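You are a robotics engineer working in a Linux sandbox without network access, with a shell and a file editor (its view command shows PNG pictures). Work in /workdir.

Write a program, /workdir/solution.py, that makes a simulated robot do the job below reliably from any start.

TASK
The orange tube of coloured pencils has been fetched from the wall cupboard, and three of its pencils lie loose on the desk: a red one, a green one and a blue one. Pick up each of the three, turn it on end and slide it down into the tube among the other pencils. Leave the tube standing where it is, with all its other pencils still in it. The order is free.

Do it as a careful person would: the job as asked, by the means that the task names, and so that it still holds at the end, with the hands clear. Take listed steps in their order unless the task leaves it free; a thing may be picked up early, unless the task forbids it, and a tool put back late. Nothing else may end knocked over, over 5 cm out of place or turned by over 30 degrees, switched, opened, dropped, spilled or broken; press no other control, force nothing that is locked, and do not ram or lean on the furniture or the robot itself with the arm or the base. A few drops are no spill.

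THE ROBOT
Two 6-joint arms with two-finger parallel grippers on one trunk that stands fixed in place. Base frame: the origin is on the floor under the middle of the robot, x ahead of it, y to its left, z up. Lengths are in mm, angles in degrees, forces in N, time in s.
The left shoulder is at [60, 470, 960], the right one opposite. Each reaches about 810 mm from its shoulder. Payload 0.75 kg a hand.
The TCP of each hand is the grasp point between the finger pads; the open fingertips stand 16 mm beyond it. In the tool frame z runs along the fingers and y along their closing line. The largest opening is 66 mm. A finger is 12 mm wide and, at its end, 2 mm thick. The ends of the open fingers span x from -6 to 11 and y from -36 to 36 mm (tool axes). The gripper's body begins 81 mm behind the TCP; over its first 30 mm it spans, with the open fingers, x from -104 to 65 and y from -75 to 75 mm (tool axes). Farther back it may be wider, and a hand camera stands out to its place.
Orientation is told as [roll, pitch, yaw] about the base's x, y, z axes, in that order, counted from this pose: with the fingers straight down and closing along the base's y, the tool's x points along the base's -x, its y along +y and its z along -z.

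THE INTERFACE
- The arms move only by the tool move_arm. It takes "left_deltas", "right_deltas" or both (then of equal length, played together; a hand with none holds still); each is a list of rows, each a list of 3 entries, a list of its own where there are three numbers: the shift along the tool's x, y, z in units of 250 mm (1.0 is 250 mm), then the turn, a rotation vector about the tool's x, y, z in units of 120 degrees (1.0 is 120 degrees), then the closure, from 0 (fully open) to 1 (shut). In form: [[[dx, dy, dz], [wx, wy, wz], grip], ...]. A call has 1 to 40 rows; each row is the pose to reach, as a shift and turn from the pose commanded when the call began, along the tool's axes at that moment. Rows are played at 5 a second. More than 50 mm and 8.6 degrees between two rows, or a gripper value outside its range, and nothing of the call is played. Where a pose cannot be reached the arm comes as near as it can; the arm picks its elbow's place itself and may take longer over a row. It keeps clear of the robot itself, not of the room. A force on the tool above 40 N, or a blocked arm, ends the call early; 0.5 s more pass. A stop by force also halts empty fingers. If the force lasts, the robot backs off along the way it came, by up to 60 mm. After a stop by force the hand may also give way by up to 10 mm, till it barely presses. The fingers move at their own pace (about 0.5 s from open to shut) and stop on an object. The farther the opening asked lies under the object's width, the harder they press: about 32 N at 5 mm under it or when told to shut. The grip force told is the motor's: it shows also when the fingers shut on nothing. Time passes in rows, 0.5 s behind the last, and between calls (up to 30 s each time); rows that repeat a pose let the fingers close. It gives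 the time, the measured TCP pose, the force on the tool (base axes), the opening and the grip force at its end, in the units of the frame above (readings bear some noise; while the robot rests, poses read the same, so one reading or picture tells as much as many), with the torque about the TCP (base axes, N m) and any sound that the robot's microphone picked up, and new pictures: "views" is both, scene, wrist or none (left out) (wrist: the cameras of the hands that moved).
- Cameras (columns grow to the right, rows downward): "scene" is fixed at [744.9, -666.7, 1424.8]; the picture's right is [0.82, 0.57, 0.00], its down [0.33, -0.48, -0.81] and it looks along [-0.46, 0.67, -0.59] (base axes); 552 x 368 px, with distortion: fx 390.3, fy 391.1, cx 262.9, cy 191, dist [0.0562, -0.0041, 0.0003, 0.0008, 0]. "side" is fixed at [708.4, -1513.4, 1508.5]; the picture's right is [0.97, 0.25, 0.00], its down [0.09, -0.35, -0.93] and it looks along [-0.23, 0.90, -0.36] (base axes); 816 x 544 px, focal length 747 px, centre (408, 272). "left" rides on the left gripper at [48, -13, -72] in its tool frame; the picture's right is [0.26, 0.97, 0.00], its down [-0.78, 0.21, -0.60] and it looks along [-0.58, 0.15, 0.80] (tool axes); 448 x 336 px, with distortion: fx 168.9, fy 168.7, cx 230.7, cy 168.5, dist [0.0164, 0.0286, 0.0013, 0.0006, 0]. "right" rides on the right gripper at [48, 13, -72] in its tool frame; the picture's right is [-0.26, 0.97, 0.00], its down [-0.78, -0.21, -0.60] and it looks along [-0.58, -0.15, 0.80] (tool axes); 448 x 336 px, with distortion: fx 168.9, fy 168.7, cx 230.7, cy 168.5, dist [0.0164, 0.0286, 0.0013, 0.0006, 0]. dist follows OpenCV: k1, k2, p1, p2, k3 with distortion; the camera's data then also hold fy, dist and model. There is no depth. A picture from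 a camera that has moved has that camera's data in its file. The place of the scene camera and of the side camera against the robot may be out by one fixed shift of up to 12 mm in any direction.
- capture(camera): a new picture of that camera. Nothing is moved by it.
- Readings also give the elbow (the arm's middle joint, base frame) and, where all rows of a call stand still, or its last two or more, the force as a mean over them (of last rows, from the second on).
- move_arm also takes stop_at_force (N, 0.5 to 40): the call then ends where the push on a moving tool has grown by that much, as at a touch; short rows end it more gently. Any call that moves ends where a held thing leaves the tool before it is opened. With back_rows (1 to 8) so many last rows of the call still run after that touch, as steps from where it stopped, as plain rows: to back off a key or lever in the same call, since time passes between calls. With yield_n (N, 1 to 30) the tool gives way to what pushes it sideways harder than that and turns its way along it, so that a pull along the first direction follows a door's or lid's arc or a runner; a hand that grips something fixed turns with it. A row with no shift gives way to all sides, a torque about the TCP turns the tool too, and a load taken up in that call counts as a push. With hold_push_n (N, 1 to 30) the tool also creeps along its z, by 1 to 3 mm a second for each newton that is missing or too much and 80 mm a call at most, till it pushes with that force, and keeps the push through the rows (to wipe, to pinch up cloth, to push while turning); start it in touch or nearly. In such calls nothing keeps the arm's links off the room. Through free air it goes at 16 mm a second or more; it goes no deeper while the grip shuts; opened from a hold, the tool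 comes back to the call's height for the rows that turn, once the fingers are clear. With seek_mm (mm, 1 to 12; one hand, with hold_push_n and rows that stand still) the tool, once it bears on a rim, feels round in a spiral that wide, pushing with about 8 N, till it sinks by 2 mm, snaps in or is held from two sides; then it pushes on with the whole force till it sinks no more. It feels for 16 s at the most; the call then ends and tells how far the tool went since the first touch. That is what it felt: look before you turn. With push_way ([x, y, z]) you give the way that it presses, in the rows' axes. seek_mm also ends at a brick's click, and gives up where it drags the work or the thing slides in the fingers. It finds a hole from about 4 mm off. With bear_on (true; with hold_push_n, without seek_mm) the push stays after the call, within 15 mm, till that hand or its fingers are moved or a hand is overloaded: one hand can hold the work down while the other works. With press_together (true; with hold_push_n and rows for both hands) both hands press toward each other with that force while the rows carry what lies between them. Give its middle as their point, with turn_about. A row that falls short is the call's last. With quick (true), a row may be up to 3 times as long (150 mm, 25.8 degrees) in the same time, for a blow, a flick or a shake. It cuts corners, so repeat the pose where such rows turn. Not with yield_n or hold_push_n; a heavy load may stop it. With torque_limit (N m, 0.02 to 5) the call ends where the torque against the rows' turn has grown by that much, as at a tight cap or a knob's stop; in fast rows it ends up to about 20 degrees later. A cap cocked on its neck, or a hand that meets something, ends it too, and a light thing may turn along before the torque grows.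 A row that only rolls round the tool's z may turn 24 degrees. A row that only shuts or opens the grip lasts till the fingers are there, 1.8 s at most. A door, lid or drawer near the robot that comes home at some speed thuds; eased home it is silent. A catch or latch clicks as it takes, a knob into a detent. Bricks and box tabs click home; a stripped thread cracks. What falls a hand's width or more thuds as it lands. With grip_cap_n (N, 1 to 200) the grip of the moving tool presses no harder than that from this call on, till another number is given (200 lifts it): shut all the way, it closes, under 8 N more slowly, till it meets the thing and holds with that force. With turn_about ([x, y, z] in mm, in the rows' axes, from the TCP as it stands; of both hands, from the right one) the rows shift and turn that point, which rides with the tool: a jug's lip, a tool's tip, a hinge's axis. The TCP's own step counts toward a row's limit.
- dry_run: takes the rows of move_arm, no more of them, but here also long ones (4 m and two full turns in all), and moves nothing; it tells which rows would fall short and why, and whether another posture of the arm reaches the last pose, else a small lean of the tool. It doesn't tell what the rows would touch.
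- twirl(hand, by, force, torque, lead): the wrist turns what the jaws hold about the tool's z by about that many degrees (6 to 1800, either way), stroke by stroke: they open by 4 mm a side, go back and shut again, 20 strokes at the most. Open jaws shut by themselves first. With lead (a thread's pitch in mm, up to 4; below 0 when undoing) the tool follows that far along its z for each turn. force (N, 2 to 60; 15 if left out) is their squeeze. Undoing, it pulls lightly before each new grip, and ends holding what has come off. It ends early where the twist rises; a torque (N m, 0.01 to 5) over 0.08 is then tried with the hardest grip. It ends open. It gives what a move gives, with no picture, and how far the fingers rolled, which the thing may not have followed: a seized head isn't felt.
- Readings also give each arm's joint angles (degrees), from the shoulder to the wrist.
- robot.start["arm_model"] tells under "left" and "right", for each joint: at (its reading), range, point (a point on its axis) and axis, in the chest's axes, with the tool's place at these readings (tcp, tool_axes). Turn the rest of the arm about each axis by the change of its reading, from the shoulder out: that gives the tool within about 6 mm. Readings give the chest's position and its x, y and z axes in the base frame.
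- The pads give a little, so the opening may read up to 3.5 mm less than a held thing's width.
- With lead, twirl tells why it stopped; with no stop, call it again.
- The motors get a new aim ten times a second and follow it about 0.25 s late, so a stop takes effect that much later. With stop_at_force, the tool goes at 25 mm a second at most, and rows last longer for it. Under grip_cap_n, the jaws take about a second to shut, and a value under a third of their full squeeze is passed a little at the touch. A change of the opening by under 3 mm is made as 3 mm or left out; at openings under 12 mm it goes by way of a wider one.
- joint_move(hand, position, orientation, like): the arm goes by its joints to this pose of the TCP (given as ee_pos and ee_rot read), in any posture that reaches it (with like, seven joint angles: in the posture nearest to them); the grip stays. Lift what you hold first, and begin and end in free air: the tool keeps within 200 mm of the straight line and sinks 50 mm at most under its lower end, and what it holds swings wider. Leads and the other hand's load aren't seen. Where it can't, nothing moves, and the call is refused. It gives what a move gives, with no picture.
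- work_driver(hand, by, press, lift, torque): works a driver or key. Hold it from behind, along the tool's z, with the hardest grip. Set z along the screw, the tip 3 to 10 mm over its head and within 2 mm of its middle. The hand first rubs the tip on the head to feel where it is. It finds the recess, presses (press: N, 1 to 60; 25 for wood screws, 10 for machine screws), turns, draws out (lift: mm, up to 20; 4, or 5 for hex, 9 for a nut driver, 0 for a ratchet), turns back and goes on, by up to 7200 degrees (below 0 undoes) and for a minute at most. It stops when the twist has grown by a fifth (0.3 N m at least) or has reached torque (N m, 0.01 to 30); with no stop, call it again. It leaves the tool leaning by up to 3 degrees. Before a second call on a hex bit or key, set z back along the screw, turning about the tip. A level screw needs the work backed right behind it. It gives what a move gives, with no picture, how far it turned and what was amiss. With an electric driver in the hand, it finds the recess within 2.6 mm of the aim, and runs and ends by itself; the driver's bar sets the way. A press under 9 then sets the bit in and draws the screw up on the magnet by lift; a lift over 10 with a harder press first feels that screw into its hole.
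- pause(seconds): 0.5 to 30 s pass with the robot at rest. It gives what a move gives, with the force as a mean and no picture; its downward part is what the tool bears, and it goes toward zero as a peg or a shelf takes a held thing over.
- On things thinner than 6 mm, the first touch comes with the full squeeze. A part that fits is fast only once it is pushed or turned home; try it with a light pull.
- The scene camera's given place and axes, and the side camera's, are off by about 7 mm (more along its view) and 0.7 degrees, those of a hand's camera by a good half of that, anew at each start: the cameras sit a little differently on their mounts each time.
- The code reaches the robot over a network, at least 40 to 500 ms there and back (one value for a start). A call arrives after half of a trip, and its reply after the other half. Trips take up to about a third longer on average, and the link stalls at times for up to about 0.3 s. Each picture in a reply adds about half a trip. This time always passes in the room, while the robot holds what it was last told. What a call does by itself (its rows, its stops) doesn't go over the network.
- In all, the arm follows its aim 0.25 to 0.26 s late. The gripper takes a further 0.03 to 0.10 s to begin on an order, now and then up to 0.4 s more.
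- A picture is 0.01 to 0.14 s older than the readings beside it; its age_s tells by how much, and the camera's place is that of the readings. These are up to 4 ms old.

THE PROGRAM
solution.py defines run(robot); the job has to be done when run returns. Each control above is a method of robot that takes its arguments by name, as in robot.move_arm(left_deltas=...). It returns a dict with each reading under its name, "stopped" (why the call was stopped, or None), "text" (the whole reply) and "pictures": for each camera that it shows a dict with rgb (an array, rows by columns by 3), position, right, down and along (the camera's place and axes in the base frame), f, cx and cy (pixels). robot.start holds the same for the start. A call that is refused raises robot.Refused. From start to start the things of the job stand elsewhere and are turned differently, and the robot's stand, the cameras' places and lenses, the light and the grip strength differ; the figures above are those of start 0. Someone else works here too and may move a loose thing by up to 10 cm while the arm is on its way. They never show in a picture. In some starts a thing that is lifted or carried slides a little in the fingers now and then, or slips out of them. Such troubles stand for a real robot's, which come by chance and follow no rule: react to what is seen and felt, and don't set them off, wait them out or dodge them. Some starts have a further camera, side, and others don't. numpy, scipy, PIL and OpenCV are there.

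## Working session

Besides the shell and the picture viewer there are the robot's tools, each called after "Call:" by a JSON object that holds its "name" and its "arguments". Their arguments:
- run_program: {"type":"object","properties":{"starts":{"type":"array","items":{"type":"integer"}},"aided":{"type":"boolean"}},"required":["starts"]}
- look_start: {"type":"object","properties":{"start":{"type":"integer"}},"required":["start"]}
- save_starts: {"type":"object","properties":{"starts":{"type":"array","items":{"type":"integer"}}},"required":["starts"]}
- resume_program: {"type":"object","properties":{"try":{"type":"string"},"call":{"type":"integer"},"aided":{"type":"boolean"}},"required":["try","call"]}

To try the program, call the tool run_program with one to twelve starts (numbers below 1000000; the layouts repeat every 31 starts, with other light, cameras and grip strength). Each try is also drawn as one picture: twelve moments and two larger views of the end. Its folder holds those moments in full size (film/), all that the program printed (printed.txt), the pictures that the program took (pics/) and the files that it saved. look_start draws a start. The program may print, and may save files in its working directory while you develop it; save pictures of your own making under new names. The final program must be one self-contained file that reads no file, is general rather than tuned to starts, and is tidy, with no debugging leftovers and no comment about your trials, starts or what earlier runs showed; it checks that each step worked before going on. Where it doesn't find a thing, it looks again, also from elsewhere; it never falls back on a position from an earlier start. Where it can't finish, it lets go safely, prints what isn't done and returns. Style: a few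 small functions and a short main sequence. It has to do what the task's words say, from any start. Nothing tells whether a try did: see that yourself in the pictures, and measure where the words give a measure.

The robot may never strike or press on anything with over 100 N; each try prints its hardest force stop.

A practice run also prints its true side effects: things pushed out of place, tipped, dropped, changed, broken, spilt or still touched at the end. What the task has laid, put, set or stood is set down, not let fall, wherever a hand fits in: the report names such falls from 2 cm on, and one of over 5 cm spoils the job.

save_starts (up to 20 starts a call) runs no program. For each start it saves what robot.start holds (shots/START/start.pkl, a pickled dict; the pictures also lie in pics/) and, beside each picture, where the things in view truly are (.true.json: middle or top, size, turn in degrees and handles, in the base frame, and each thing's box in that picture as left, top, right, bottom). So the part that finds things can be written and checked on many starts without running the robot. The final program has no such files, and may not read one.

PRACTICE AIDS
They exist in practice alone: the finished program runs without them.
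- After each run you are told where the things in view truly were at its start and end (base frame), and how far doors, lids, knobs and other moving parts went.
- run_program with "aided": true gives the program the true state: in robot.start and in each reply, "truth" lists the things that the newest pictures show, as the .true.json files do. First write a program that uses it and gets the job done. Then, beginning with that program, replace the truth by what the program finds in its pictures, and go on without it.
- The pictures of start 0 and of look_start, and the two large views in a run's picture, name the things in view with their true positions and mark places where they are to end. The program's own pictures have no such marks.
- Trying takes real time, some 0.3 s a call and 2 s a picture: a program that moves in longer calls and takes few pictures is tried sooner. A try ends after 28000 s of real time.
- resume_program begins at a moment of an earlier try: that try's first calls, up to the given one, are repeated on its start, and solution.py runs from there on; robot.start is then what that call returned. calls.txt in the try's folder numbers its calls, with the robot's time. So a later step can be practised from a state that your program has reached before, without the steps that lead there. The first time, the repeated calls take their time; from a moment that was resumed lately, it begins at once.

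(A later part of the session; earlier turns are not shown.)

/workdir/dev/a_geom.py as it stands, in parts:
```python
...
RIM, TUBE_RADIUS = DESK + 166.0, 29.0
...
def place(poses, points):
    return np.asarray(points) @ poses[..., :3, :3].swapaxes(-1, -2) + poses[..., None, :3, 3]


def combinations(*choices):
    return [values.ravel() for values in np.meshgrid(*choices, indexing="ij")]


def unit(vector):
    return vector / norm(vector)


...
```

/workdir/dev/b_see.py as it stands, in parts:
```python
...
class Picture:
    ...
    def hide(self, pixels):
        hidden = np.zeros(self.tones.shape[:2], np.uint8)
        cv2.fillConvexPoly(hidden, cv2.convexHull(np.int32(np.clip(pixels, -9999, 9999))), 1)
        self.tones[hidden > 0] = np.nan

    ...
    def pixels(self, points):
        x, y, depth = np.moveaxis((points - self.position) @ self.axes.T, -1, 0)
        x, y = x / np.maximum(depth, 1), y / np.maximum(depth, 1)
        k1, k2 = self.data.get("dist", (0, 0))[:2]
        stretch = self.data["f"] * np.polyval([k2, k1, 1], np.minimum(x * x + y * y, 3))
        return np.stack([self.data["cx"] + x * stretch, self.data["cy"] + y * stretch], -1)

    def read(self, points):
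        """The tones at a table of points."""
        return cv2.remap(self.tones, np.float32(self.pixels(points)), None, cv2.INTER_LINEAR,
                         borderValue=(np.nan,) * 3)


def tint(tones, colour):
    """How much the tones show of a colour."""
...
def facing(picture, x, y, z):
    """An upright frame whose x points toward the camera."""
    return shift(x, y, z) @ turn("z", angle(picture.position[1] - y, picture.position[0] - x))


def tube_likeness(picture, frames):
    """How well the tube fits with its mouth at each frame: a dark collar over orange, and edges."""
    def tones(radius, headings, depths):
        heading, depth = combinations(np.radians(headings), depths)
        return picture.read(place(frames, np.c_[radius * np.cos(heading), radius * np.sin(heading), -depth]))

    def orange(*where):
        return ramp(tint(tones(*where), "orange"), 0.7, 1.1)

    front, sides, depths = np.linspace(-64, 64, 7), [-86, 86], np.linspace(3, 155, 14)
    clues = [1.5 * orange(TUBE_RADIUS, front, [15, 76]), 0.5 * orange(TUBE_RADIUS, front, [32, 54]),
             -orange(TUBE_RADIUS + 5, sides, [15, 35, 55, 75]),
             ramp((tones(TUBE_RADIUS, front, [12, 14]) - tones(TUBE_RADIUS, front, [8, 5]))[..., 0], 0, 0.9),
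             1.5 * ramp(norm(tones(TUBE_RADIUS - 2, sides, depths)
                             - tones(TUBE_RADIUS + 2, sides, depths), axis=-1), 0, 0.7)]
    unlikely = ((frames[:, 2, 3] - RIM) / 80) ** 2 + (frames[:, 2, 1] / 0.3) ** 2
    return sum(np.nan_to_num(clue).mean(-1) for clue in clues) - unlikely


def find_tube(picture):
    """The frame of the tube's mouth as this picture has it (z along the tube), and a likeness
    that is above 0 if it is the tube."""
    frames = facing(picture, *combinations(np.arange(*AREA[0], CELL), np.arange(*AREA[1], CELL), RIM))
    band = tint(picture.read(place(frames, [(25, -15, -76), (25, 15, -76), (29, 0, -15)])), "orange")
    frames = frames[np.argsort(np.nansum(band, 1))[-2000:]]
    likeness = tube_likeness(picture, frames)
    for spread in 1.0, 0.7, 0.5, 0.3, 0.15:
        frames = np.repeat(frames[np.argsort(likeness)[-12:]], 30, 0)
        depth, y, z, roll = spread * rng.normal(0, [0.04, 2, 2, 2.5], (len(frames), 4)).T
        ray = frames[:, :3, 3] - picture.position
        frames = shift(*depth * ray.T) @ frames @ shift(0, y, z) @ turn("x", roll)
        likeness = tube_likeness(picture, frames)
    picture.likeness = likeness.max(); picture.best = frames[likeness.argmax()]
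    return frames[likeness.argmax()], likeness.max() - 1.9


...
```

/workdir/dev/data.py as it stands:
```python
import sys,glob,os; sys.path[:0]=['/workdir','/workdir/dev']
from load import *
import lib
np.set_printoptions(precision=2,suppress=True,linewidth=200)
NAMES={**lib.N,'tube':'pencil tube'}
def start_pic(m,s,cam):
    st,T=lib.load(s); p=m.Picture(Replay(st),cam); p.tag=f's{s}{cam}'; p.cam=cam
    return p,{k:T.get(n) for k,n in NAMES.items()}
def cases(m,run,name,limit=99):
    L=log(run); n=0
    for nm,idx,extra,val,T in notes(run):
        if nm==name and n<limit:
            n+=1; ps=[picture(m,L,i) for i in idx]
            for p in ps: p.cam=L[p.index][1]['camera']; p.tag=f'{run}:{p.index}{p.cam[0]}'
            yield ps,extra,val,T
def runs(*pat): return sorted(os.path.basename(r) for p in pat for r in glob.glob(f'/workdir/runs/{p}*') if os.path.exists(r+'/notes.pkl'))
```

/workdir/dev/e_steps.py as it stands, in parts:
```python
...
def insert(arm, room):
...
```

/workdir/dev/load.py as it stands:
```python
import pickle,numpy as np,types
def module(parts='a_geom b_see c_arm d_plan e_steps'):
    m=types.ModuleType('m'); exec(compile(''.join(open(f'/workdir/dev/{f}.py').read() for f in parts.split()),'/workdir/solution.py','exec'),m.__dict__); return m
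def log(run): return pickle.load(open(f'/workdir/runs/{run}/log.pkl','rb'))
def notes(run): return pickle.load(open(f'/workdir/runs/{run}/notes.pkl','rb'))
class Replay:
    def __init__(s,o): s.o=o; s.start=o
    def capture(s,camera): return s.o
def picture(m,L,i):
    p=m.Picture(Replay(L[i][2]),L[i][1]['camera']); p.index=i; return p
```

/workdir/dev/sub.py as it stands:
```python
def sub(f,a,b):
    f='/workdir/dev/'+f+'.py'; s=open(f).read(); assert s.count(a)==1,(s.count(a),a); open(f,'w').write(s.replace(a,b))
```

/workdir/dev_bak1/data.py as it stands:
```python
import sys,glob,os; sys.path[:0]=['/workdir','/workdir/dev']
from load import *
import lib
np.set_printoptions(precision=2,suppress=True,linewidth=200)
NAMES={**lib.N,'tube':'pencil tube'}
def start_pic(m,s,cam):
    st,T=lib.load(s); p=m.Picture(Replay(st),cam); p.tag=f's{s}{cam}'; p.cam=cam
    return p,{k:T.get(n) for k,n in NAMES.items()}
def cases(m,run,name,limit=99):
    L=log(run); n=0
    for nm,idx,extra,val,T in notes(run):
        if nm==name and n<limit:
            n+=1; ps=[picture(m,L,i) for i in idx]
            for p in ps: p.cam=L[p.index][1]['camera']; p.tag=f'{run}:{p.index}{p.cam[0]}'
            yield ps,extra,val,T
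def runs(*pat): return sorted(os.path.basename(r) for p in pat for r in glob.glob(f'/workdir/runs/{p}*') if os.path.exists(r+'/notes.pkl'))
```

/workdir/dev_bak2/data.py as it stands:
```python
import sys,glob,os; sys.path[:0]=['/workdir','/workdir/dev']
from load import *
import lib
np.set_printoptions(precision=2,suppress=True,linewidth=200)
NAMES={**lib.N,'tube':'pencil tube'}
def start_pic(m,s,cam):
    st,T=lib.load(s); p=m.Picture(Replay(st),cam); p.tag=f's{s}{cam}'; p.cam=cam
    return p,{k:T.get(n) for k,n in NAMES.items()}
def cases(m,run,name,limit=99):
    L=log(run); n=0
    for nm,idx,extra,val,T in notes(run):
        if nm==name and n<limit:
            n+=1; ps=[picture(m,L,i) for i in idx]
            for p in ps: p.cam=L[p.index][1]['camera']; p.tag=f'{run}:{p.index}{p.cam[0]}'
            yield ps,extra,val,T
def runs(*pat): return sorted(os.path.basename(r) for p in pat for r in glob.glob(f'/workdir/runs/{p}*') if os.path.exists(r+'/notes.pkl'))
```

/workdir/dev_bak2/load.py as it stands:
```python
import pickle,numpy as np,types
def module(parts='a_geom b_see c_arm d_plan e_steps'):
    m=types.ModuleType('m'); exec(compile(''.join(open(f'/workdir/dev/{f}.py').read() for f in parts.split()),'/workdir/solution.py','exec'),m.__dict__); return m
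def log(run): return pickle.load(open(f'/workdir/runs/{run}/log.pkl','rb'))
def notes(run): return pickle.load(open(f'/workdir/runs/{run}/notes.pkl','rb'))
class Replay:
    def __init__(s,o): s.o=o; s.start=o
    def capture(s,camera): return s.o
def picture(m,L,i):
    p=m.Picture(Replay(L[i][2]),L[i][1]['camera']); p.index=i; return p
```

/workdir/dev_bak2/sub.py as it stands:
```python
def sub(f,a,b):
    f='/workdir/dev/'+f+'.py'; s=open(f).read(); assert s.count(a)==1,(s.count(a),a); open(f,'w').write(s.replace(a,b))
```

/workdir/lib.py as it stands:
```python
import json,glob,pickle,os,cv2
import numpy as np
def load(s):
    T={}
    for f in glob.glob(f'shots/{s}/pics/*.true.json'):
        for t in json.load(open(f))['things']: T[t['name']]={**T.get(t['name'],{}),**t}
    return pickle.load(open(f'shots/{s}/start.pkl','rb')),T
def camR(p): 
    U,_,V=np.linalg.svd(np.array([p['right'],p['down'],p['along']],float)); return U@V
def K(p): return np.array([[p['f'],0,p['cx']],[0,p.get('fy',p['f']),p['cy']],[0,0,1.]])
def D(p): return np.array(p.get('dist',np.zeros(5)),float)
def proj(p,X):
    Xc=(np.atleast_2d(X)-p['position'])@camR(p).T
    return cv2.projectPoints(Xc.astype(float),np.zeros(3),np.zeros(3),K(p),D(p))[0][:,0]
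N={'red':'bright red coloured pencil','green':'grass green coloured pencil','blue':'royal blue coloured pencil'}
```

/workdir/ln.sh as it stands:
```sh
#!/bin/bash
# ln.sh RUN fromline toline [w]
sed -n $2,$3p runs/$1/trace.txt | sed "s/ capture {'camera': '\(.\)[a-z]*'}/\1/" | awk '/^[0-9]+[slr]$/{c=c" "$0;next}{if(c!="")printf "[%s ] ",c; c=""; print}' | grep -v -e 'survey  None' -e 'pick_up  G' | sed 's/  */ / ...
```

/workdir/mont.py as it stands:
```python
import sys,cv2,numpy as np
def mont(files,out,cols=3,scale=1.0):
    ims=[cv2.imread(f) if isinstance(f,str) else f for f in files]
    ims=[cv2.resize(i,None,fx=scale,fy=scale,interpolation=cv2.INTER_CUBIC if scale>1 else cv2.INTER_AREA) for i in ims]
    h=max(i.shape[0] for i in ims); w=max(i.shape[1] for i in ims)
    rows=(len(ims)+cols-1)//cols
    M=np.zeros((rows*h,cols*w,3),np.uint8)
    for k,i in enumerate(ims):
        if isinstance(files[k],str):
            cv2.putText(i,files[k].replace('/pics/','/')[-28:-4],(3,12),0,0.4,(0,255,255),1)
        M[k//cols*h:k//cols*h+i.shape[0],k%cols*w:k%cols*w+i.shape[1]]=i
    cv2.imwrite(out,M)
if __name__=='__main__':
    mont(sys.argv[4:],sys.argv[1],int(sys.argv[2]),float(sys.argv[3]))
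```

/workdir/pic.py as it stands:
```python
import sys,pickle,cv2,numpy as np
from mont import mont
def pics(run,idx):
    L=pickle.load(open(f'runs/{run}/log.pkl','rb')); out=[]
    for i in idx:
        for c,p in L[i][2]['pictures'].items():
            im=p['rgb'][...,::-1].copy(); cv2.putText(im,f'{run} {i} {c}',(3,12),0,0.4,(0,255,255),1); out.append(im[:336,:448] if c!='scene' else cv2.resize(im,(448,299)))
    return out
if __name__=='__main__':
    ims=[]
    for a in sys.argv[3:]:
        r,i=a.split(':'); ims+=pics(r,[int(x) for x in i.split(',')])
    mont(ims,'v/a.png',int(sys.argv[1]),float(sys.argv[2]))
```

View /workdir/v/a.png

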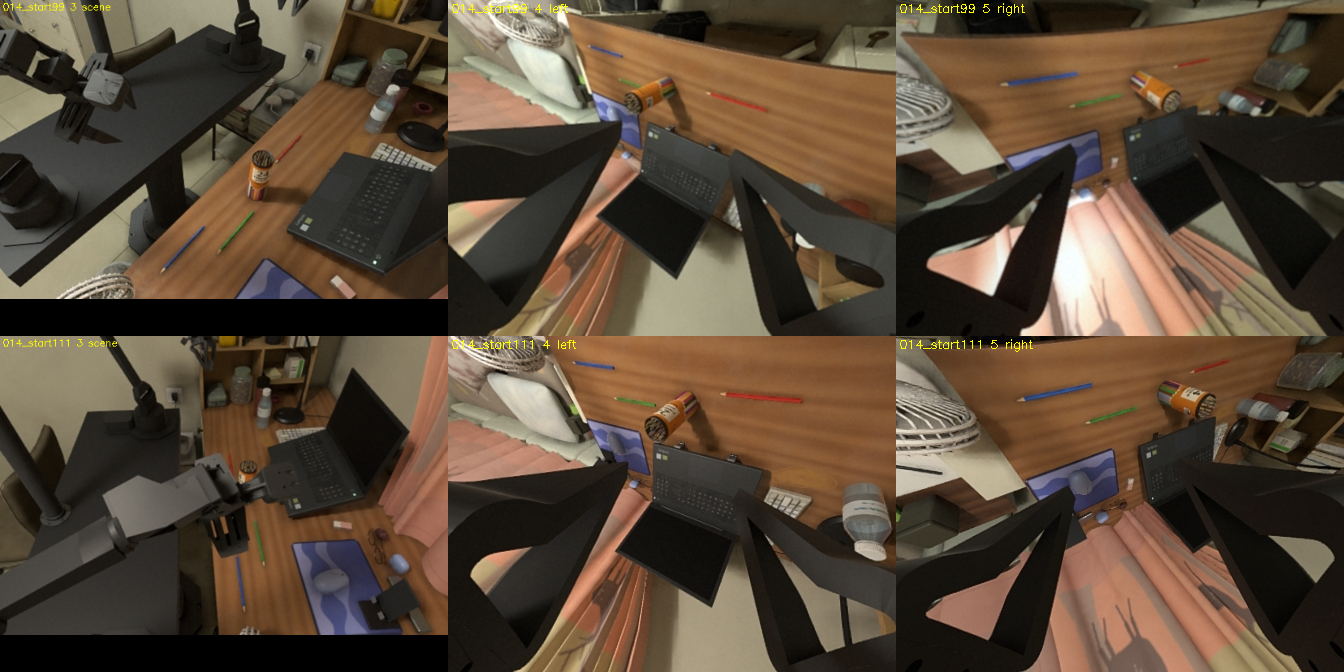

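```bash
cd /workdir && python pic.py 2 1.5 014_start99:120,122,124,126; ./ln.sh 014_start99 178 200 | tail -14
```

```text
111 t 215.5 r 2 [406.8,-219.8,802.8] [-0.4,-0.3,-89.6] F [-10.6,-8.1,4.6] w 66.0 err [-0.4 -0.8 2.3] 0.5deg q [ 36 40 89 0 51 125]
[ 112r ] find_pencil blue <[ 407.7 -285.5 753.5] hd -90> TRUE [405,-285,753] 90
113 t 217.7 r 4 [410.4,-216.2,783.6] [0.5,0.3,-89.5] F [0.8,-0.6,6.6] w 33.0 err [2.9 1. 4.4] 0.2deg q [ 36 43 89 0 47 126]
114 t 220.6 r 14 8 [411,-215.9,764.7] [0.6,0.4,-89.6] F [-3,-3.2,0.7] w 33.0 STOP err [ 3.5 1.3 25.5] 0.2deg q [ 36 45 89 0 45 126]
115 t 222.1 r 2 [411.4,-215.5,764.7] [0.8,0.5,-89.6] F [-2.7,-2.7,0.6] w 6.5 err [0.4 0.4 0. ] 0.2deg q [ 36 45 89 0 44 126]
116 t 224.3 r 7 [406.4,-219.1,953.5] [-1,-1,-89.5] F [1.6,0.3,-7.4] w 6.5 err [ -0.7 -1.1 -12. ] 1.4deg q [ 36 28 77 0 76 126]
 choose_viewpoints (<[ 391.7 152.3 1019.3] hd -147> <[ 473.8 161.4 1017.9] hd -21>)
117 t 228.7 r 17 [439.4,14.8,1168.4] [83.1,89.1,-19] F [-6.6,-5.1,1.6] w 5.4 err [-2.8 0. 7.4] 0.9deg q [ 41 29 72 104 39 71]
118 t 231.2 r 8 [441.7,27.5,1125.1] [106,88.9,3.7] F [1.4,1.1,5.7] w 5.4 err [-0.5 -2.3 9.1] 1.1deg q [ 42 33 74 113 40 60]
119 t 233.9 l 9 [393.4,151.9,1026.7] [-58.9,4.7,33.2] F [2.3,1.5,4.8] w 65.6 err [ 1.7 -0.4 7.4] 0.8deg q [-35 6 111 -73 22 -10]
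[ 120l ] 121 t 239.7 l 21 [472.1,160.7,1017.5] [70,3.8,159.2] F [-16.7,3.8,-0.8] w 65.6 err [-1.7 -0.7 -0.4] 0.5deg q [ -16 43 66 -70 87 -157]
[ 122l ] measure_held blue ([ 6.8 27.3 51. ] [-0.024 0.033 0.999]) [3,2.5] TRUE [459,26,1057] 179 [454,-5] 0
 find_gap [ 9. -1.5 0. ]
123 t 244.6 r 17 [447.4,-5.7,1104.5] [-151.1,87.9,106.9] F [1.8,1.1,5.6] w 5.4 err [-0.5 -1.7 7.7] 0.8deg q [ 38 32 81 118 47 55]
```

View /workdir/v/a.png

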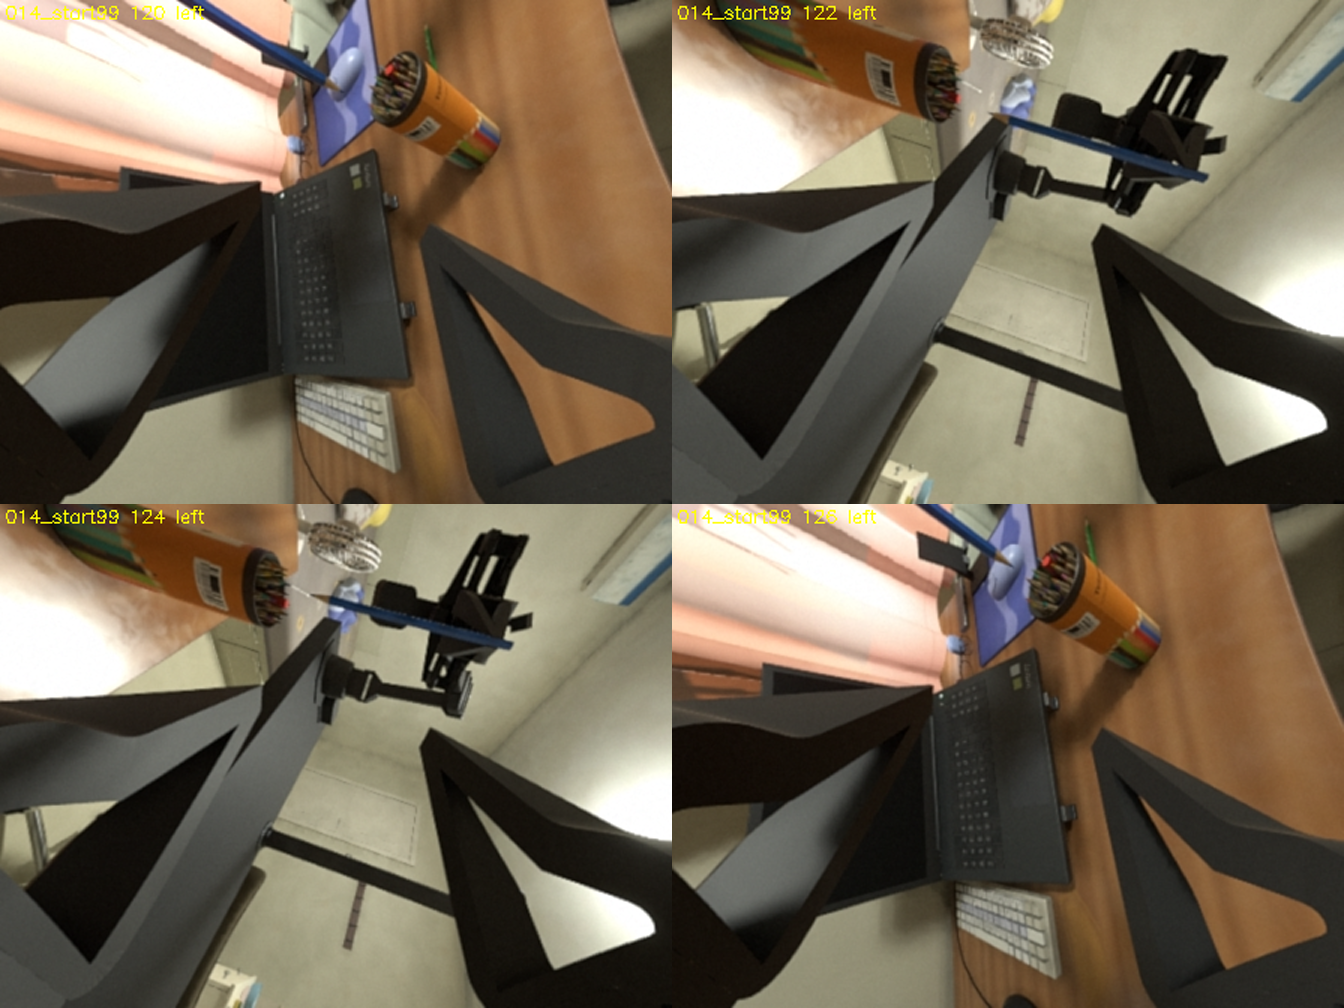

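```bash
cd /workdir && cat > dev/t_loc.py <<'E'
from data import *
m=module()
for r in runs(*sys.argv[1:]):
    s=r[4:]
    for ps,e,v,T in cases(m,r,'find_tube',2):
        for p in ps:
            if p.cam=='scene' and p is not ps[0]: continue
            F,l=m.find_tube(p); t=np.array(T['tube']['centre'][:2]); u=m.unit(t-p.position[:2]); ray=F[:3,3]-p.position
            a=F[:2,3]-t; b=(F[:3,3]+ray*(916-F[2,3])/ray[2])[:2]-t
            s+=f' | {p.cam[0]} {l:4.1f} size{a@u:4.0f} hgt{b@u:4.0f} side{np.cross(u,a):4.0f}'
    print(s)
E
python dev/t_loc.py 012_start2 013 014 2>/dev/null
```

```text
start2 | s  1.2 size   6 hgt   3 side   9 | l -0.0 size  -2 hgt   5 side  -3 | r  1.5 size  22 hgt  13 side -26 | l  0.8 size  25 hgt -11 side   8
start23 | s  1.3 size  16 hgt   7 side  -6 | l  0.9 size  16 hgt  34 side   0 | r  1.0 size  20 hgt  29 side   3 | l  1.6 size   6 hgt  23 side  -8
start0 | s  1.3 size   5 hgt   9 side -12 | l  0.0 size   1 hgt -30 side -21 | r -0.8 size   4 hgt -13 side  -5 | l  1.2 size  -5 hgt -22 side  -7
start30 | s  1.2 size -13 hgt -19 side  -4 | l -0.1 size  21 hgt  21 side   3 | r  1.2 size  55 hgt  44 side -14 | l  0.6 size  16 hgt  -8 side -10
start4 | s  1.2 size   0 hgt   2 side   5 | l -0.1 size  -3 hgt  -5 side   0 | r  1.5 size   5 hgt  -9 side  -1 | l -0.7 size -53 hgt -49 side -11
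start5 | s  0.8 size  10 hgt   8 side  16 | l  0.4 size  -7 hgt   2 side   4 | r -1.1 size 150 hgt 152 side 247 | l  1.5 size  23 hgt   8 side  12
start8 | s  0.3 size  17 hgt  16 side  -5 | l  0.1 size -30 hgt -20 side   7 | r  0.4 size -18 hgt  11 side  12 | l  0.1 size -16 hgt -27 side   2
start9 | s  1.7 size  37 hgt  17 side   7 | l -0.2 size  -3 hgt -13 side  19 | r  0.4 size -36 hgt -57 side -17 | l  1.1 size  -1 hgt   2 side  13
start100 | s  0.5 size   4 hgt   4 side  15 | l  0.5 size   3 hgt -18 side  -2 | r -1.0 size  51 hgt  37 side  20 | r -0.6 size-271 hgt-272 side -13
start103 | s  1.3 size  -4 hgt  -6 side   0 | l  0.3 size  -7 hgt  10 side  -3 | r  1.3 size  -3 hgt   3 side -15 | l  0.7 size  -2 hgt  -9 side  -4
start104 | s  1.1 size -19 hgt   0 side   2 | l  0.7 size  -3 hgt  -9 side  -8 | r  1.0 size -30 hgt -52 side   7 | l  1.2 size   3 hgt -15 side -10
start105 | s  1.0 size  -1 hgt  11 side   8 | l  1.3 size  31 hgt   2 side   6 | r  0.3 size -28 hgt  -4 side  -1 | l  1.8 size  29 hgt  -5 side   4
start111 | s -0.9 size-470 hgt-469 side   1 | l  0.3 size -11 hgt -30 side   4 | r  0.5 size -55 hgt -71 side   6 | l  1.0 size   3 hgt -33 side  15
start112 | s  1.1 size  22 hgt  12 side   2 | l -0.1 size -12 hgt   1 side  -5 | r  0.9 size -34 hgt -42 side -15 | l  1.0 size  -1 hgt  13 side  13
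start118 | s  0.7 size -15 hgt -13 side  -5 | l  0.9 size  24 hgt  -4 side   4 | r  0.2 size -32 hgt -48 side  -8 | l  1.4 size  30 hgt -16 side -10
start121 | s  1.4 size   6 hgt  -5 side  -6 | l  0.1 size   7 hgt  11 side -11 | r  1.6 size -18 hgt -56 side  19 | l -0.5 size   8 hgt  10 side   3
start94 | s  0.4 size  14 hgt  12 side  22 | l  0.4 size -12 hgt -19 side  20 | r  1.5 size  16 hgt  -1 side   7 | l  1.1 size  -6 hgt -33 side   2
start96 | s  0.9 size   4 hgt   9 side   7 | l  0.5 size  -7 hgt  -3 side -12 | r -0.5 size  -5 hgt -19 side  -3 | l -0.0 size  -9 hgt -17 side   2
start98 | s  1.9 size  33 hgt  20 side -10 | l  0.4 size -10 hgt  -3 side  -2 | r -1.0 size -11 hgt -19 side -13 | l  1.4 size  11 hgt  -4 side  12
start99 | s -0.3 size  -3 hgt  14 side   6 | l  0.3 size -32 hgt -47 side  19 | r  0.1 size -34 hgt -51 side -16 | l  0.8 size  -5 hgt -68 side -21
```

```bash
cd /workdir && nproc && cat > dev/t_fit.py <<'E'
"""fits the weights of the tube's clues"""
from data import *
import pickle,cv2
m=module(); R=29.
def clues(picture,frames):
    def tones(radius,headings,depths):
        heading,depth=m.combinations(np.radians(headings),depths)
        return picture.read(m.place(frames,np.c_[radius*np.cos(heading),radius*np.sin(heading),-depth]))
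    def orange(*w): return m.tint(tones(*w),'orange')
    ramp,norm=m.ramp,np.linalg.norm
    front,sides,depths=np.linspace(-64,64,7),[-86,86],np.linspace(3,155,14)
    hue=lambda t:t-t.mean(-1,keepdims=True)
    c=[ramp(orange(R,front,[15,76]),.7,1.1),ramp(orange(R,front,[32,54]),.7,1.1),ramp(orange(R+5,sides,[15,35,55,75]),.7,1.1),
       ramp((tones(R,front,[12,14])-tones(R,front,[8,5]))[...,0],0,.9),
       ramp(norm(tones(R-2,sides,depths)-tones(R+2,sides,depths),axis=-1),0,.7),
       ramp(norm(hue(tones(R,front-10,[120,150])-tones(R,front+10,[120,150])),axis=-1),0,.6),
       ramp(norm(tones(R,front,[120])-tones(R,front,[150]),axis=-1),0,.7),
       ramp((tones(R,front,[15])-tones(15,front*2.4,[0]))[...,0],0,.7),
       ramp(orange(R,[-55,55],[15,20,76,82])-orange(R+5,sides,[15,20,76,82]),0,.4),
       ramp(orange(R,front,[76])-orange(R,front,[120]),0,.8),
       ramp(norm(hue(tones(R,front,[16])-tones(R,front,[76])),axis=-1),0,.6)]
    return np.stack([np.nan_to_num(x).mean(-1) for x in c],-1)
def prior(frames): return ((frames[:,2,3]-916)/80)**2+(frames[:,2,1]/.3)**2
def pictures():
    for s in range(40):
        p,T=start_pic(m,s,'scene'); yield p,np.r_[T['tube']['centre'][:2],916.] if T['tube'] else None
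    for r in runs('012_start2','013','014'):
        L=log(r); tube=None; seen=[]
        for i,(nm,k,o) in enumerate(L[:200]):
            for t in o.get('truth',[]):
                if t['name']=='pencil tube': tube=np.r_[t['centre'][:2],916.]
            if nm!='capture': continue
            d=o['pictures'][k['camera']]; key=np.r_[d['position'],200*np.array(d['along'])]
            if any(np.linalg.norm(key-x)<25 for x in seen) or d['position'][2]<960: continue
            seen.append(key); p=picture(m,L,i); p.tag=f'{r}:{i}'; yield p,tube
if __name__=='__main__':
    W=np.array(eval(sys.argv[1]),float); m.tube_likeness=lambda p,f:clues(p,f)@W-prior(f)
    out=[]
    for n,(p,tube) in enumerate(pictures()):
        if tube is None or n%2!=int(sys.argv[3]): continue
        F=m.find_tube(p)[0]
        a=np.degrees(np.arccos(min(1,m.unit(F[:3,3]-p.position)@m.unit(tube-p.position))))
        vis=np.isfinite(p.read(m.place(m.facing(p,*tube),[(29*np.cos(h),29*np.sin(h),-z) for h in np.linspace(-1.5,1.5,5) for z in (0,25,50,75)])[None])[...,0]).mean()*((tube-p.position)@p.axes[2]>0)
        true=a<(3 if p.camera=='scene' else 10)
        out.append((p.tag,true,vis,np.linalg.norm(tube-p.position),clues(p,F[None])[0],prior(F[None])[0],F))
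        if true:
            p.hide(p.pixels(m.place(F,[(35*np.cos(h),35*np.sin(h),z) for h in np.arange(0,6.3,.5) for z in (10,-170)]))); F=m.find_tube(p)[0]
            out.append((p.tag,False,-1,0,clues(p,F[None])[0],prior(F[None])[0],F))
    pickle.dump(out,open(f'/tmp/fit_{sys.argv[2]}_{sys.argv[3]}.pkl','wb'))
E
cat > dev/t_fit2.py <<'E'
import pickle,glob,sys,numpy as np
from scipy.optimize import minimize
np.set_printoptions(precision=2,suppress=True,linewidth=200)
D=sum([pickle.load(open(f,'rb')) for f in glob.glob(f'/tmp/fit_{sys.argv[1]}*.pkl')],[])
y=np.array([d[1] for d in D]); vis=np.array([d[2] for d in D]); X=np.array([d[4] for d in D]); pr=np.array([d[5] for d in D]); dist=np.array([d[3] for d in D])
use=~y|(vis>.9)
print(len(D),'pos',(y&use).sum(),'missed',(~y&(vis>.95)).sum()); print(X[y&use].mean(0)); print(X[~y].mean(0))
def rep(w): s=X@w-pr; print(w,'\n  pos',np.percentile(s[y&use],[0,1,3,10,50]),'near',np.percentile(s[y&use&(dist<300)],[0,2,10]),'neg',np.percentile(s[~y],[50,90,99,100]))
for w in sys.argv[2:]:
    w=np.array(eval(w),float); rep(w); on=w!=0
    f=lambda v:np.logaddexp(0,-4*(2*y-1)*(X@(v[:-1]*on)-pr-v[-1]))[use].sum()+1.5*(v[:-1]**2).sum()
    v=minimize(f,np.r_[w,2]).x; print('fit',v[-1].round(2),round(f(v))); rep(v[:-1]*on)
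E
export OMP_NUM_THREADS=1; time (for h in 0 1; do python dev/t_fit.py "[1.5,.5,-1,1,1.5,0,0,0,0,0,0]" a $h 2>/dev/null & done; wait; for h in 0 1; do python dev/t_fit.py "[1,.3,-.3,1,1.5,1,-.5,.5,.7,.7,-.3]" b $h 2>/dev/null & done; wait); python dev/t_fit2.py '' "[1.5,.5,-1,1,1.5,0,0,0,0,0,0]" "[1,.3,-.3,1,1.5,1,-.5,.5,.7,.7,-.3]"
```

```text
2
1090 pos 422 missed 8
[0.63 0.41 0.   0.66 0.75 0.55 0.39 0.7  0.77 0.66 0.25]
[0.02 0.01 0.   0.24 0.48 0.12 0.29 0.44 0.36 0.12 0.29]
[ 1.5  0.5 -1.   1.   1.5  0.   0.   0.   0.   0.   0. ] 
  pos [0.71 1.29 1.5  1.97 3.  ] near [0.71 1.26 1.56] neg [0.97 1.27 1.56 1.77]
fit 2.34 95
[ 2.63  0.89 -0.12  1.22  2.11  0.    0.    0.    0.    0.    0.  ] 
  pos [1.01 1.82 2.1  2.87 4.55] near [1.01 1.76 2.22] neg [1.35 1.81 2.16 2.5 ]
[ 1.   0.3 -0.3  1.   1.5  1.  -0.5  0.5  0.7  0.7 -0.3] 
  pos [1.35 1.61 1.98 2.86 4.3 ] near [1.35 1.56 2.21] neg [1.4  1.78 2.08 2.34]
fit 2.6 68
[ 1.66  0.52 -0.08  0.77  1.95  1.85 -0.34  0.35 -0.24  0.79  0.34] 
  pos [1.64 2.2  2.62 3.37 4.88] near [1.64 2.12 2.72] neg [1.5  1.92 2.36 2.66]
real	1m2.165s
user	1m52.069s
sys	0m2.105s
```

```bash
cd /workdir && export OMP_NUM_THREADS=1; W="[1.7,.5,0,.8,2,2,-.5,.4,0,.8,0]"; for h in 0 1; do python dev/t_fit.py "$W" c $h 2>/dev/null & done; wait; python dev/t_fit2.py c "$W"; cat > dev/t_fit3.py <<'E'
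from data import *
import pickle,cv2
from mont import mont
m=module(); D=sum([pickle.load(open(f,'rb')) for f in glob.glob(f'/tmp/fit_{sys.argv[1]}*.pkl')],[]); W=np.array(eval(sys.argv[2])); ims=[]
D=[d for d in D if d[2]>.9 and ':' in d[0]]; D.sort(key=lambda d:d[4]@W-d[5])
for d in D[:15]:
    r,i=d[0].split(':'); p=picture(m,log(r),int(i)); F=d[6]
    im=p.data['rgb'][...,::-1].copy(); u=p.pixels(m.place(F,[(0,-29,0),(0,29,0),(0,29,-166),(0,-29,-166)])); cv2.polylines(im,[np.int32(u)],True,(0,255,0)); cv2.putText(im,f'{d[0][9:]} {d[4]@W-d[5]:.1f} p{d[5]:.1f}',(3,320),0,.7,(0,255,255),2); ims.append(cv2.resize(im,(448,336)))
mont(ims,'/workdir/v/a.png',5,.7)
E
python dev/t_fit3.py c "$W"
```

```text
547 pos 212 missed 3
[0.64 0.41 0.   0.62 0.74 0.58 0.38 0.73 0.76 0.69 0.29]
[0.02 0.02 0.01 0.17 0.47 0.2  0.3  0.42 0.25 0.23 0.3 ]
[ 1.7  0.5  0.   0.8  2.   2.  -0.5  0.4  0.   0.8  0. ] 
  pos [1.7  2.45 2.72 3.5  5.23] near [2.   2.46 2.89] neg [1.64 2.12 2.52 2.83]
fit 2.29 44
[ 1.57  0.54  0.    0.51  1.52  1.24 -0.37  0.53  0.    0.78  0.  ] 
  pos [1.47 1.83 2.09 2.9  4.28] near [1.62 1.87 2.38] neg [1.32 1.66 1.97 2.19]
```

View /workdir/v/a.png

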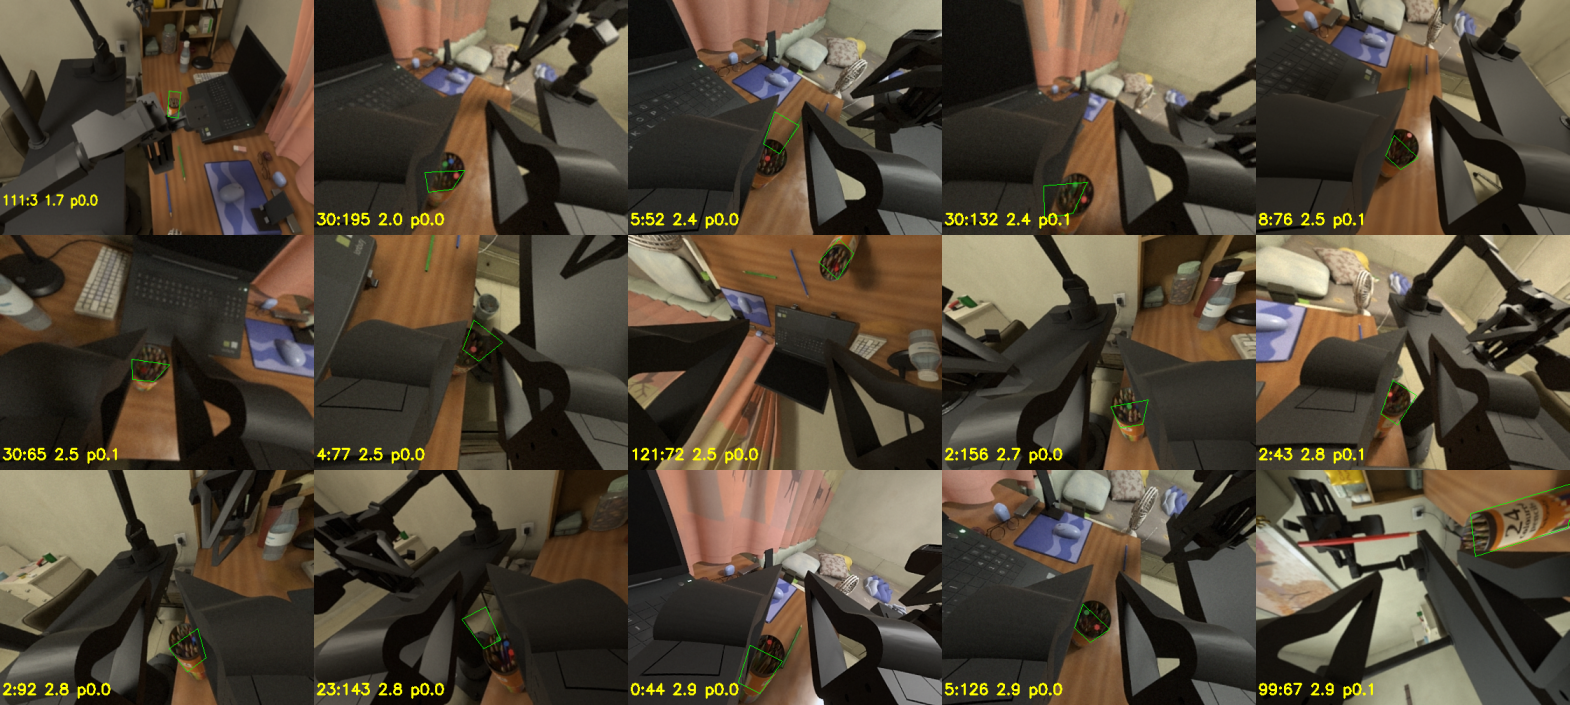

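```bash
cd /workdir && export OMP_NUM_THREADS=1; sed -i "s/ or d\['position'\]\[2\]<960: continue/ or d['position'][2]<960 or o.get(k['camera']+'_width',W0.get(k['camera']+'_width',66))<30: continue/; s/            if nm!='capture': continue/            if nm!='capture': W0=o; continue/" dev/t_fit.py; rm /tmp/fit_*; W="[1.7,.5,0,.8,2,1.7,-.5,.5,0,.8,0]"; W0="[1.5,.5,-1,1,1.5,0,0,0,0,0,0]"; W2="[1.5,.5,0,1,2,1.5,0,0,0,1,0]"; for h in 0 1; do (python dev/t_fit.py "$W" c $h; python dev/t_fit.py "$W0" a $h;  python dev/t_fit.py "$W2" d $h) 2>/dev/null & done; wait; python dev/t_fit2.py a "$W0" | sed -n '1p;4,5p'; python dev/t_fit2.py c "$W"| sed -n '1p;4,5p';  python dev/t_fit2.py d "$W2"| sed -n '1p;4,5p'; python dev/t_fit2.py '' "[1,1,1,1,1,1,1,1,1,1,1]" | tail -3; python dev/t_fit3.py d "$W2"; python dev/t_held.py 6 014 | sed 's/  */ /g'
```

```text
514 pos 197 missed 1
[ 1.5  0.5 -1.   1.   1.5  0.   0.   0.   0.   0.   0. ] 
  pos [1.56 1.64 1.8  2.2  3.08] near [2.18 2.27 2.75] neg [1.03 1.3  1.54 1.65]
517 pos 198 missed 0
[ 1.7  0.5  0.   0.8  2.   1.7 -0.5  0.5  0.   0.8  0. ] 
  pos [1.66 2.96 3.37 4.   5.18] near [3.01 3.81 4.48] neg [1.62 2.08 2.41 2.57]
516 pos 198 missed 0
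[1.5 0.5 0.  1.  2.  1.5 0.  0.  0.  1.  0. ] 
  pos [2.06 2.79 3.31 3.88 5.08] near [2.9  3.61 4.44] neg [1.67 2.12 2.47 2.8 ]
fit 2.83 41
[ 2.25  0.53 -0.19  0.98  1.53  0.9  -0.59  0.21  0.26  1.3   0.67] 
  pos [2.44 2.88 3.37 4.13 5.38] near [3.2  3.61 4.59] neg [1.48 1.91 2.33 2.59]
014_start100 6 med [ 4.8 2.4 2.6 -1.5 -0.3] min [-2. -4. 1. -2. -1.] max [42. 12. 5. 0. 1.]
014_start103 6 med [ 0.8 -0.3 1.1 0.5 0.3] min [-3. -3. -0. -1. -3.] max [8. 2. 3. 3. 2.]
014_start104 6 med [ 2.8 0.8 -0.9 0.5 0. ] min [-5. -7. -3. -0. -3.] max [5. 2. 1. 1. 4.]
014_start105 6 med [-1.2 -5.1 -2.6 1.6 1.7] min [-6. -7. -6. 0. 1.] max [10. 5. 1. 2. 3.]
014_start111 6 med [ 3.8 1.6 -1.6 1.2 -0.3] min [-3. -8. -5. -1. -1.] max [ 6. 14. 1. 3. 0.]
014_start112 6 med [ 0.4 -2.5 10.5 -0.2 0. ] min [-1. -8. 9. -1. -2.] max [ 4. 1. 12. 1. 0.]
014_start118 5 med [-1.1 -1.1 0.2 0.9 1.2] min [-3. -4. -0. -1. -2.] max [3. 3. 1. 2. 3.]
014_start121 6 med [ 3.4 1.6 10.6 -1.1 -3.7] min [-1. -1. 5. -3. -5.] max [11. 5. 15. -1. -2.]
014_start94 6 med [ 1.8 1.1 -4.3 1.3 0.1] min [ -1. -2. -13. -2. -1.] max [15. 7. 5. 4. 2.]
014_start96 6 med [-2.6 -3.6 4.9 0.1 -1.5] min [-6. -5. 3. -0. -2.] max [-1. 1. 7. 2. -0.]
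014_start98 6 med [-1.6 0.8 0.5 -0.6 -1.3] min [-3. -6. -4. -1. -4.] max [ 8. 11. 5. 2. 0.]
014_start99 2 med [ -2.1 -4.7 -13.5 2.2 3.2] min [ -6. -6. -14. 2. 3.] max [ 2. -4. -13. 2. 4.]
24
```

```bash
cd /workdir && export OMP_NUM_THREADS=1; cat > /tmp/ed.py <<'E'
import sys; sys.path.insert(0,'/workdir/dev')
from sub import sub
s=open('/workdir/dev/b_see.py').read()
a=s.index('def tube_likeness'); b=s.index('    unlikely =')
s=s[:a]+'''def tube_likeness(picture, frames):
    """How well the tube fits with its mouth at each frame: between two edges, a dark collar, then
    orange, perhaps with a label, then stripes of many colours."""
    front, sides = np.linspace(-64, 64, 7), np.array([-86, 86])

    def tones(depths, headings=front, radius=TUBE_RADIUS):
        heading, depth = combinations(np.radians(headings), depths)
        return picture.read(place(frames, np.c_[radius * np.cos(heading), radius * np.sin(heading), -depth]))

    def orange(*depths):
        return tint(tones(depths), "orange")

    inside, outside = (tones(np.linspace(3, 155, 14), sides, TUBE_RADIUS + step) for step in (-2, 2))
    stripes = tones([120, 150], front - 10) - tones([120, 150], front + 10)
    clues = [2.0 * ramp(norm(inside - outside, axis=-1), 0, 0.7),
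             1.2 * ramp((tones([12, 14]) - tones([8, 5]))[..., 0], 0, 0.9),
             2.0 * ramp(orange(15, 76), 0.7, 1.1), 0.5 * ramp(orange(32, 54), 0.7, 1.1),
             1.2 * ramp(orange(76) - orange(120), 0, 0.8), 1.2 * ramp(stripes.std(-1), 0, 0.35)]
'''+s[b:]
open('/workdir/dev/b_see.py','w').write(s)
sub('b_see','likeness.max() - 1.9','likeness.max() - 3.0')
E
python /tmp/ed.py; W="[2,.5,0,1.2,2,1.2,0,0,0,1.2,0]"; for h in 0 1; do python dev/t_fit.py "$W" e $h 2>/dev/null & done; wait; python dev/t_fit2.py e "$W" | sed -n '1p;4,5p';  python dev/t_held.py 6 014 | sed 's/  */ /g'; python dev/t_loc.py 013 014 2>/dev/null
```

```text
516 pos 198 missed 0
[2.  0.5 0.  1.2 2.  1.2 0.  0.  0.  1.2 0. ] 
  pos [2.3  2.95 3.46 4.17 5.53] near [3.27 4.   4.76] neg [1.71 2.15 2.57 2.73]
014_start100 6 med [ 5.4 3. 2.7 -2.2 0.9] min [-4. -2. 1. -4. -0.] max [40. 11. 5. -1. 6.]
014_start103 6 med [ 0.6 -0.8 1.1 -0.1 -1.5] min [-0. -2. -0. -1. -3.] max [3. 3. 3. 1. 1.]
014_start104 6 med [ 1.9 1. -0.9 0.1 0.4] min [-4. -4. -3. -1. -2.] max [5. 6. 1. 1. 3.]
014_start105 6 med [-1.4 -4. -2.7 2.6 1.6] min [-5. -7. -6. 2. 1.] max [8. 3. 1. 4. 3.]
014_start111 6 med [ 0.5 -0.4 -1.5 1.7 2.1] min [-3. -4. -5. -4. -0.] max [7. 5. 1. 2. 4.]
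014_start112 6 med [ 0.4 -1.2 10.5 0.6 -0.8] min [-1. -4. 9. 0. -2.] max [ 2. 2. 12. 2. -0.]
014_start118 5 med [-1.5 -2.4 0.2 -2.2 2.1] min [-3. -4. -0. -4. 1.] max [ 0. -2. 0. -1. 3.]
014_start121 6 med [ 3.9 1.5 10.5 -1.5 -3.8] min [-1. 0. 5. -4. -6.] max [ 8. 4. 15. 1. -1.]
014_start94 6 med [ 3.8 1.8 -4.3 0.1 0.6] min [ -2. -2. -13. -1. -1.] max [13. 9. 5. 1. 4.]
014_start96 6 med [-2.3 -4.4 4.9 0.6 -1.4] min [-6. -6. 3. -1. -2.] max [ 0. -3. 7. 1. 1.]
014_start98 6 med [-0.8 -4.4 0.5 0.9 0.5] min [-3. -6. -4. -1. -0.] max [ 8. 11. 5. 5. 3.]
014_start99 2 med [ -1.3 -5.6 -13.8 -0. -0.4] min [ -6. -7. -15. -1. -3.] max [ 3. -5. -13. 1. 2.]
25
start0 | s  2.7 size -14 hgt  10 side -10 | l  1.0 size   6 hgt -31 side -21 | r -0.2 size   8 hgt -12 side  -8 | l  2.4 size  -5 hgt -23 side  -7
start30 | s  2.6 size -15 hgt -20 side  -4 | l  0.6 size  25 hgt  20 side   4 | r  2.6 size  22 hgt  45 side -12 | l  1.4 size  -3 hgt  -4 side  -8
start4 | s  2.7 size   4 hgt   1 side   4 | l  0.6 size  -4 hgt  -5 side   1 | r  3.3 size   7 hgt -10 side  -1 | l -0.3 size -17 hgt -15 side  -5
start5 | s  1.7 size  12 hgt   8 side  16 | l  1.2 size  -6 hgt   1 side   4 | r -0.9 size -11 hgt -21 side -22 | l  2.6 size  26 hgt   7 side  11
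start8 | s  0.5 size  18 hgt  16 side  -6 | l  0.6 size -30 hgt -20 side   7 | r  1.5 size -15 hgt  10 side  12 | l  1.1 size -16 hgt -27 side   2
start9 | s  3.4 size  39 hgt  16 side   7 | l  0.7 size  20 hgt -18 side  20 | r  1.7 size -32 hgt -58 side -17 | l  2.4 size  -1 hgt   2 side  13
start100 | s  1.7 size   7 hgt   3 side  15 | l  1.6 size  18 hgt -23 side  -3 | r -0.6 size  65 hgt  35 side  20 | r -1.0 size-261 hgt-260 side -13
start103 | s  2.7 size  -3 hgt  -6 side   0 | l  1.3 size  -6 hgt  10 side  -3 | r  2.9 size   0 hgt   3 side -16 | l  1.8 size  -9 hgt  -7 side  -5
start104 | s  2.5 size -17 hgt  -1 side   2 | l  1.9 size  -2 hgt -10 side  -8 | r  2.3 size -28 hgt -53 side   7 | l  2.6 size  -2 hgt -15 side -10
start105 | s  2.3 size   5 hgt  10 side   9 | l  2.7 size  32 hgt   2 side   7 | r  1.1 size -17 hgt  -7 side   1 | l  3.1 size  23 hgt  -5 side   5
start111 | s -0.7 size  82 hgt  78 side -10 | l  1.1 size -26 hgt -34 side   6 | r  1.6 size -59 hgt -71 side   5 | l  2.0 size -21 hgt -30 side  13
start112 | s  2.5 size  22 hgt  12 side   2 | l  0.5 size -13 hgt   1 side  -5 | r  2.1 size -31 hgt -43 side -14 | l  2.2 size   0 hgt  11 side  12
start118 | s  1.8 size -21 hgt -13 side  -5 | l  2.2 size  26 hgt  -4 side   4 | r  1.3 size -27 hgt -49 side  -9 | l  2.7 size  28 hgt -16 side  -9
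start121 | s  2.7 size   5 hgt  -5 side  -6 | l  0.7 size   8 hgt  10 side -10 | r  3.4 size -20 hgt -57 side  20 | l -1.0 size 190 hgt 162 side  38
start94 | s  1.4 size  13 hgt  11 side  22 | l  1.5 size   7 hgt -21 side  22 | r  3.0 size  20 hgt  -2 side   8 | l  2.3 size  -9 hgt -33 side   2
start96 | s  2.1 size   7 hgt   8 side   8 | l  1.6 size  -7 hgt  -4 side -12 | r  0.2 size  -7 hgt -24 side  -8 | l  0.8 size  -8 hgt -14 side   0
start98 | s  3.4 size  28 hgt  20 side  -9 | l  1.3 size -13 hgt  -5 side  -4 | r -0.6 size   1 hgt -23 side -14 | l  2.5 size  -9 hgt  -3 side  10
start99 | s  0.4 size  -3 hgt  13 side   6 | l  1.4 size -23 hgt -50 side  18 | r  0.8 size -37 hgt -54 side -16 | l  2.1 size  -9 hgt -67 side -21
```

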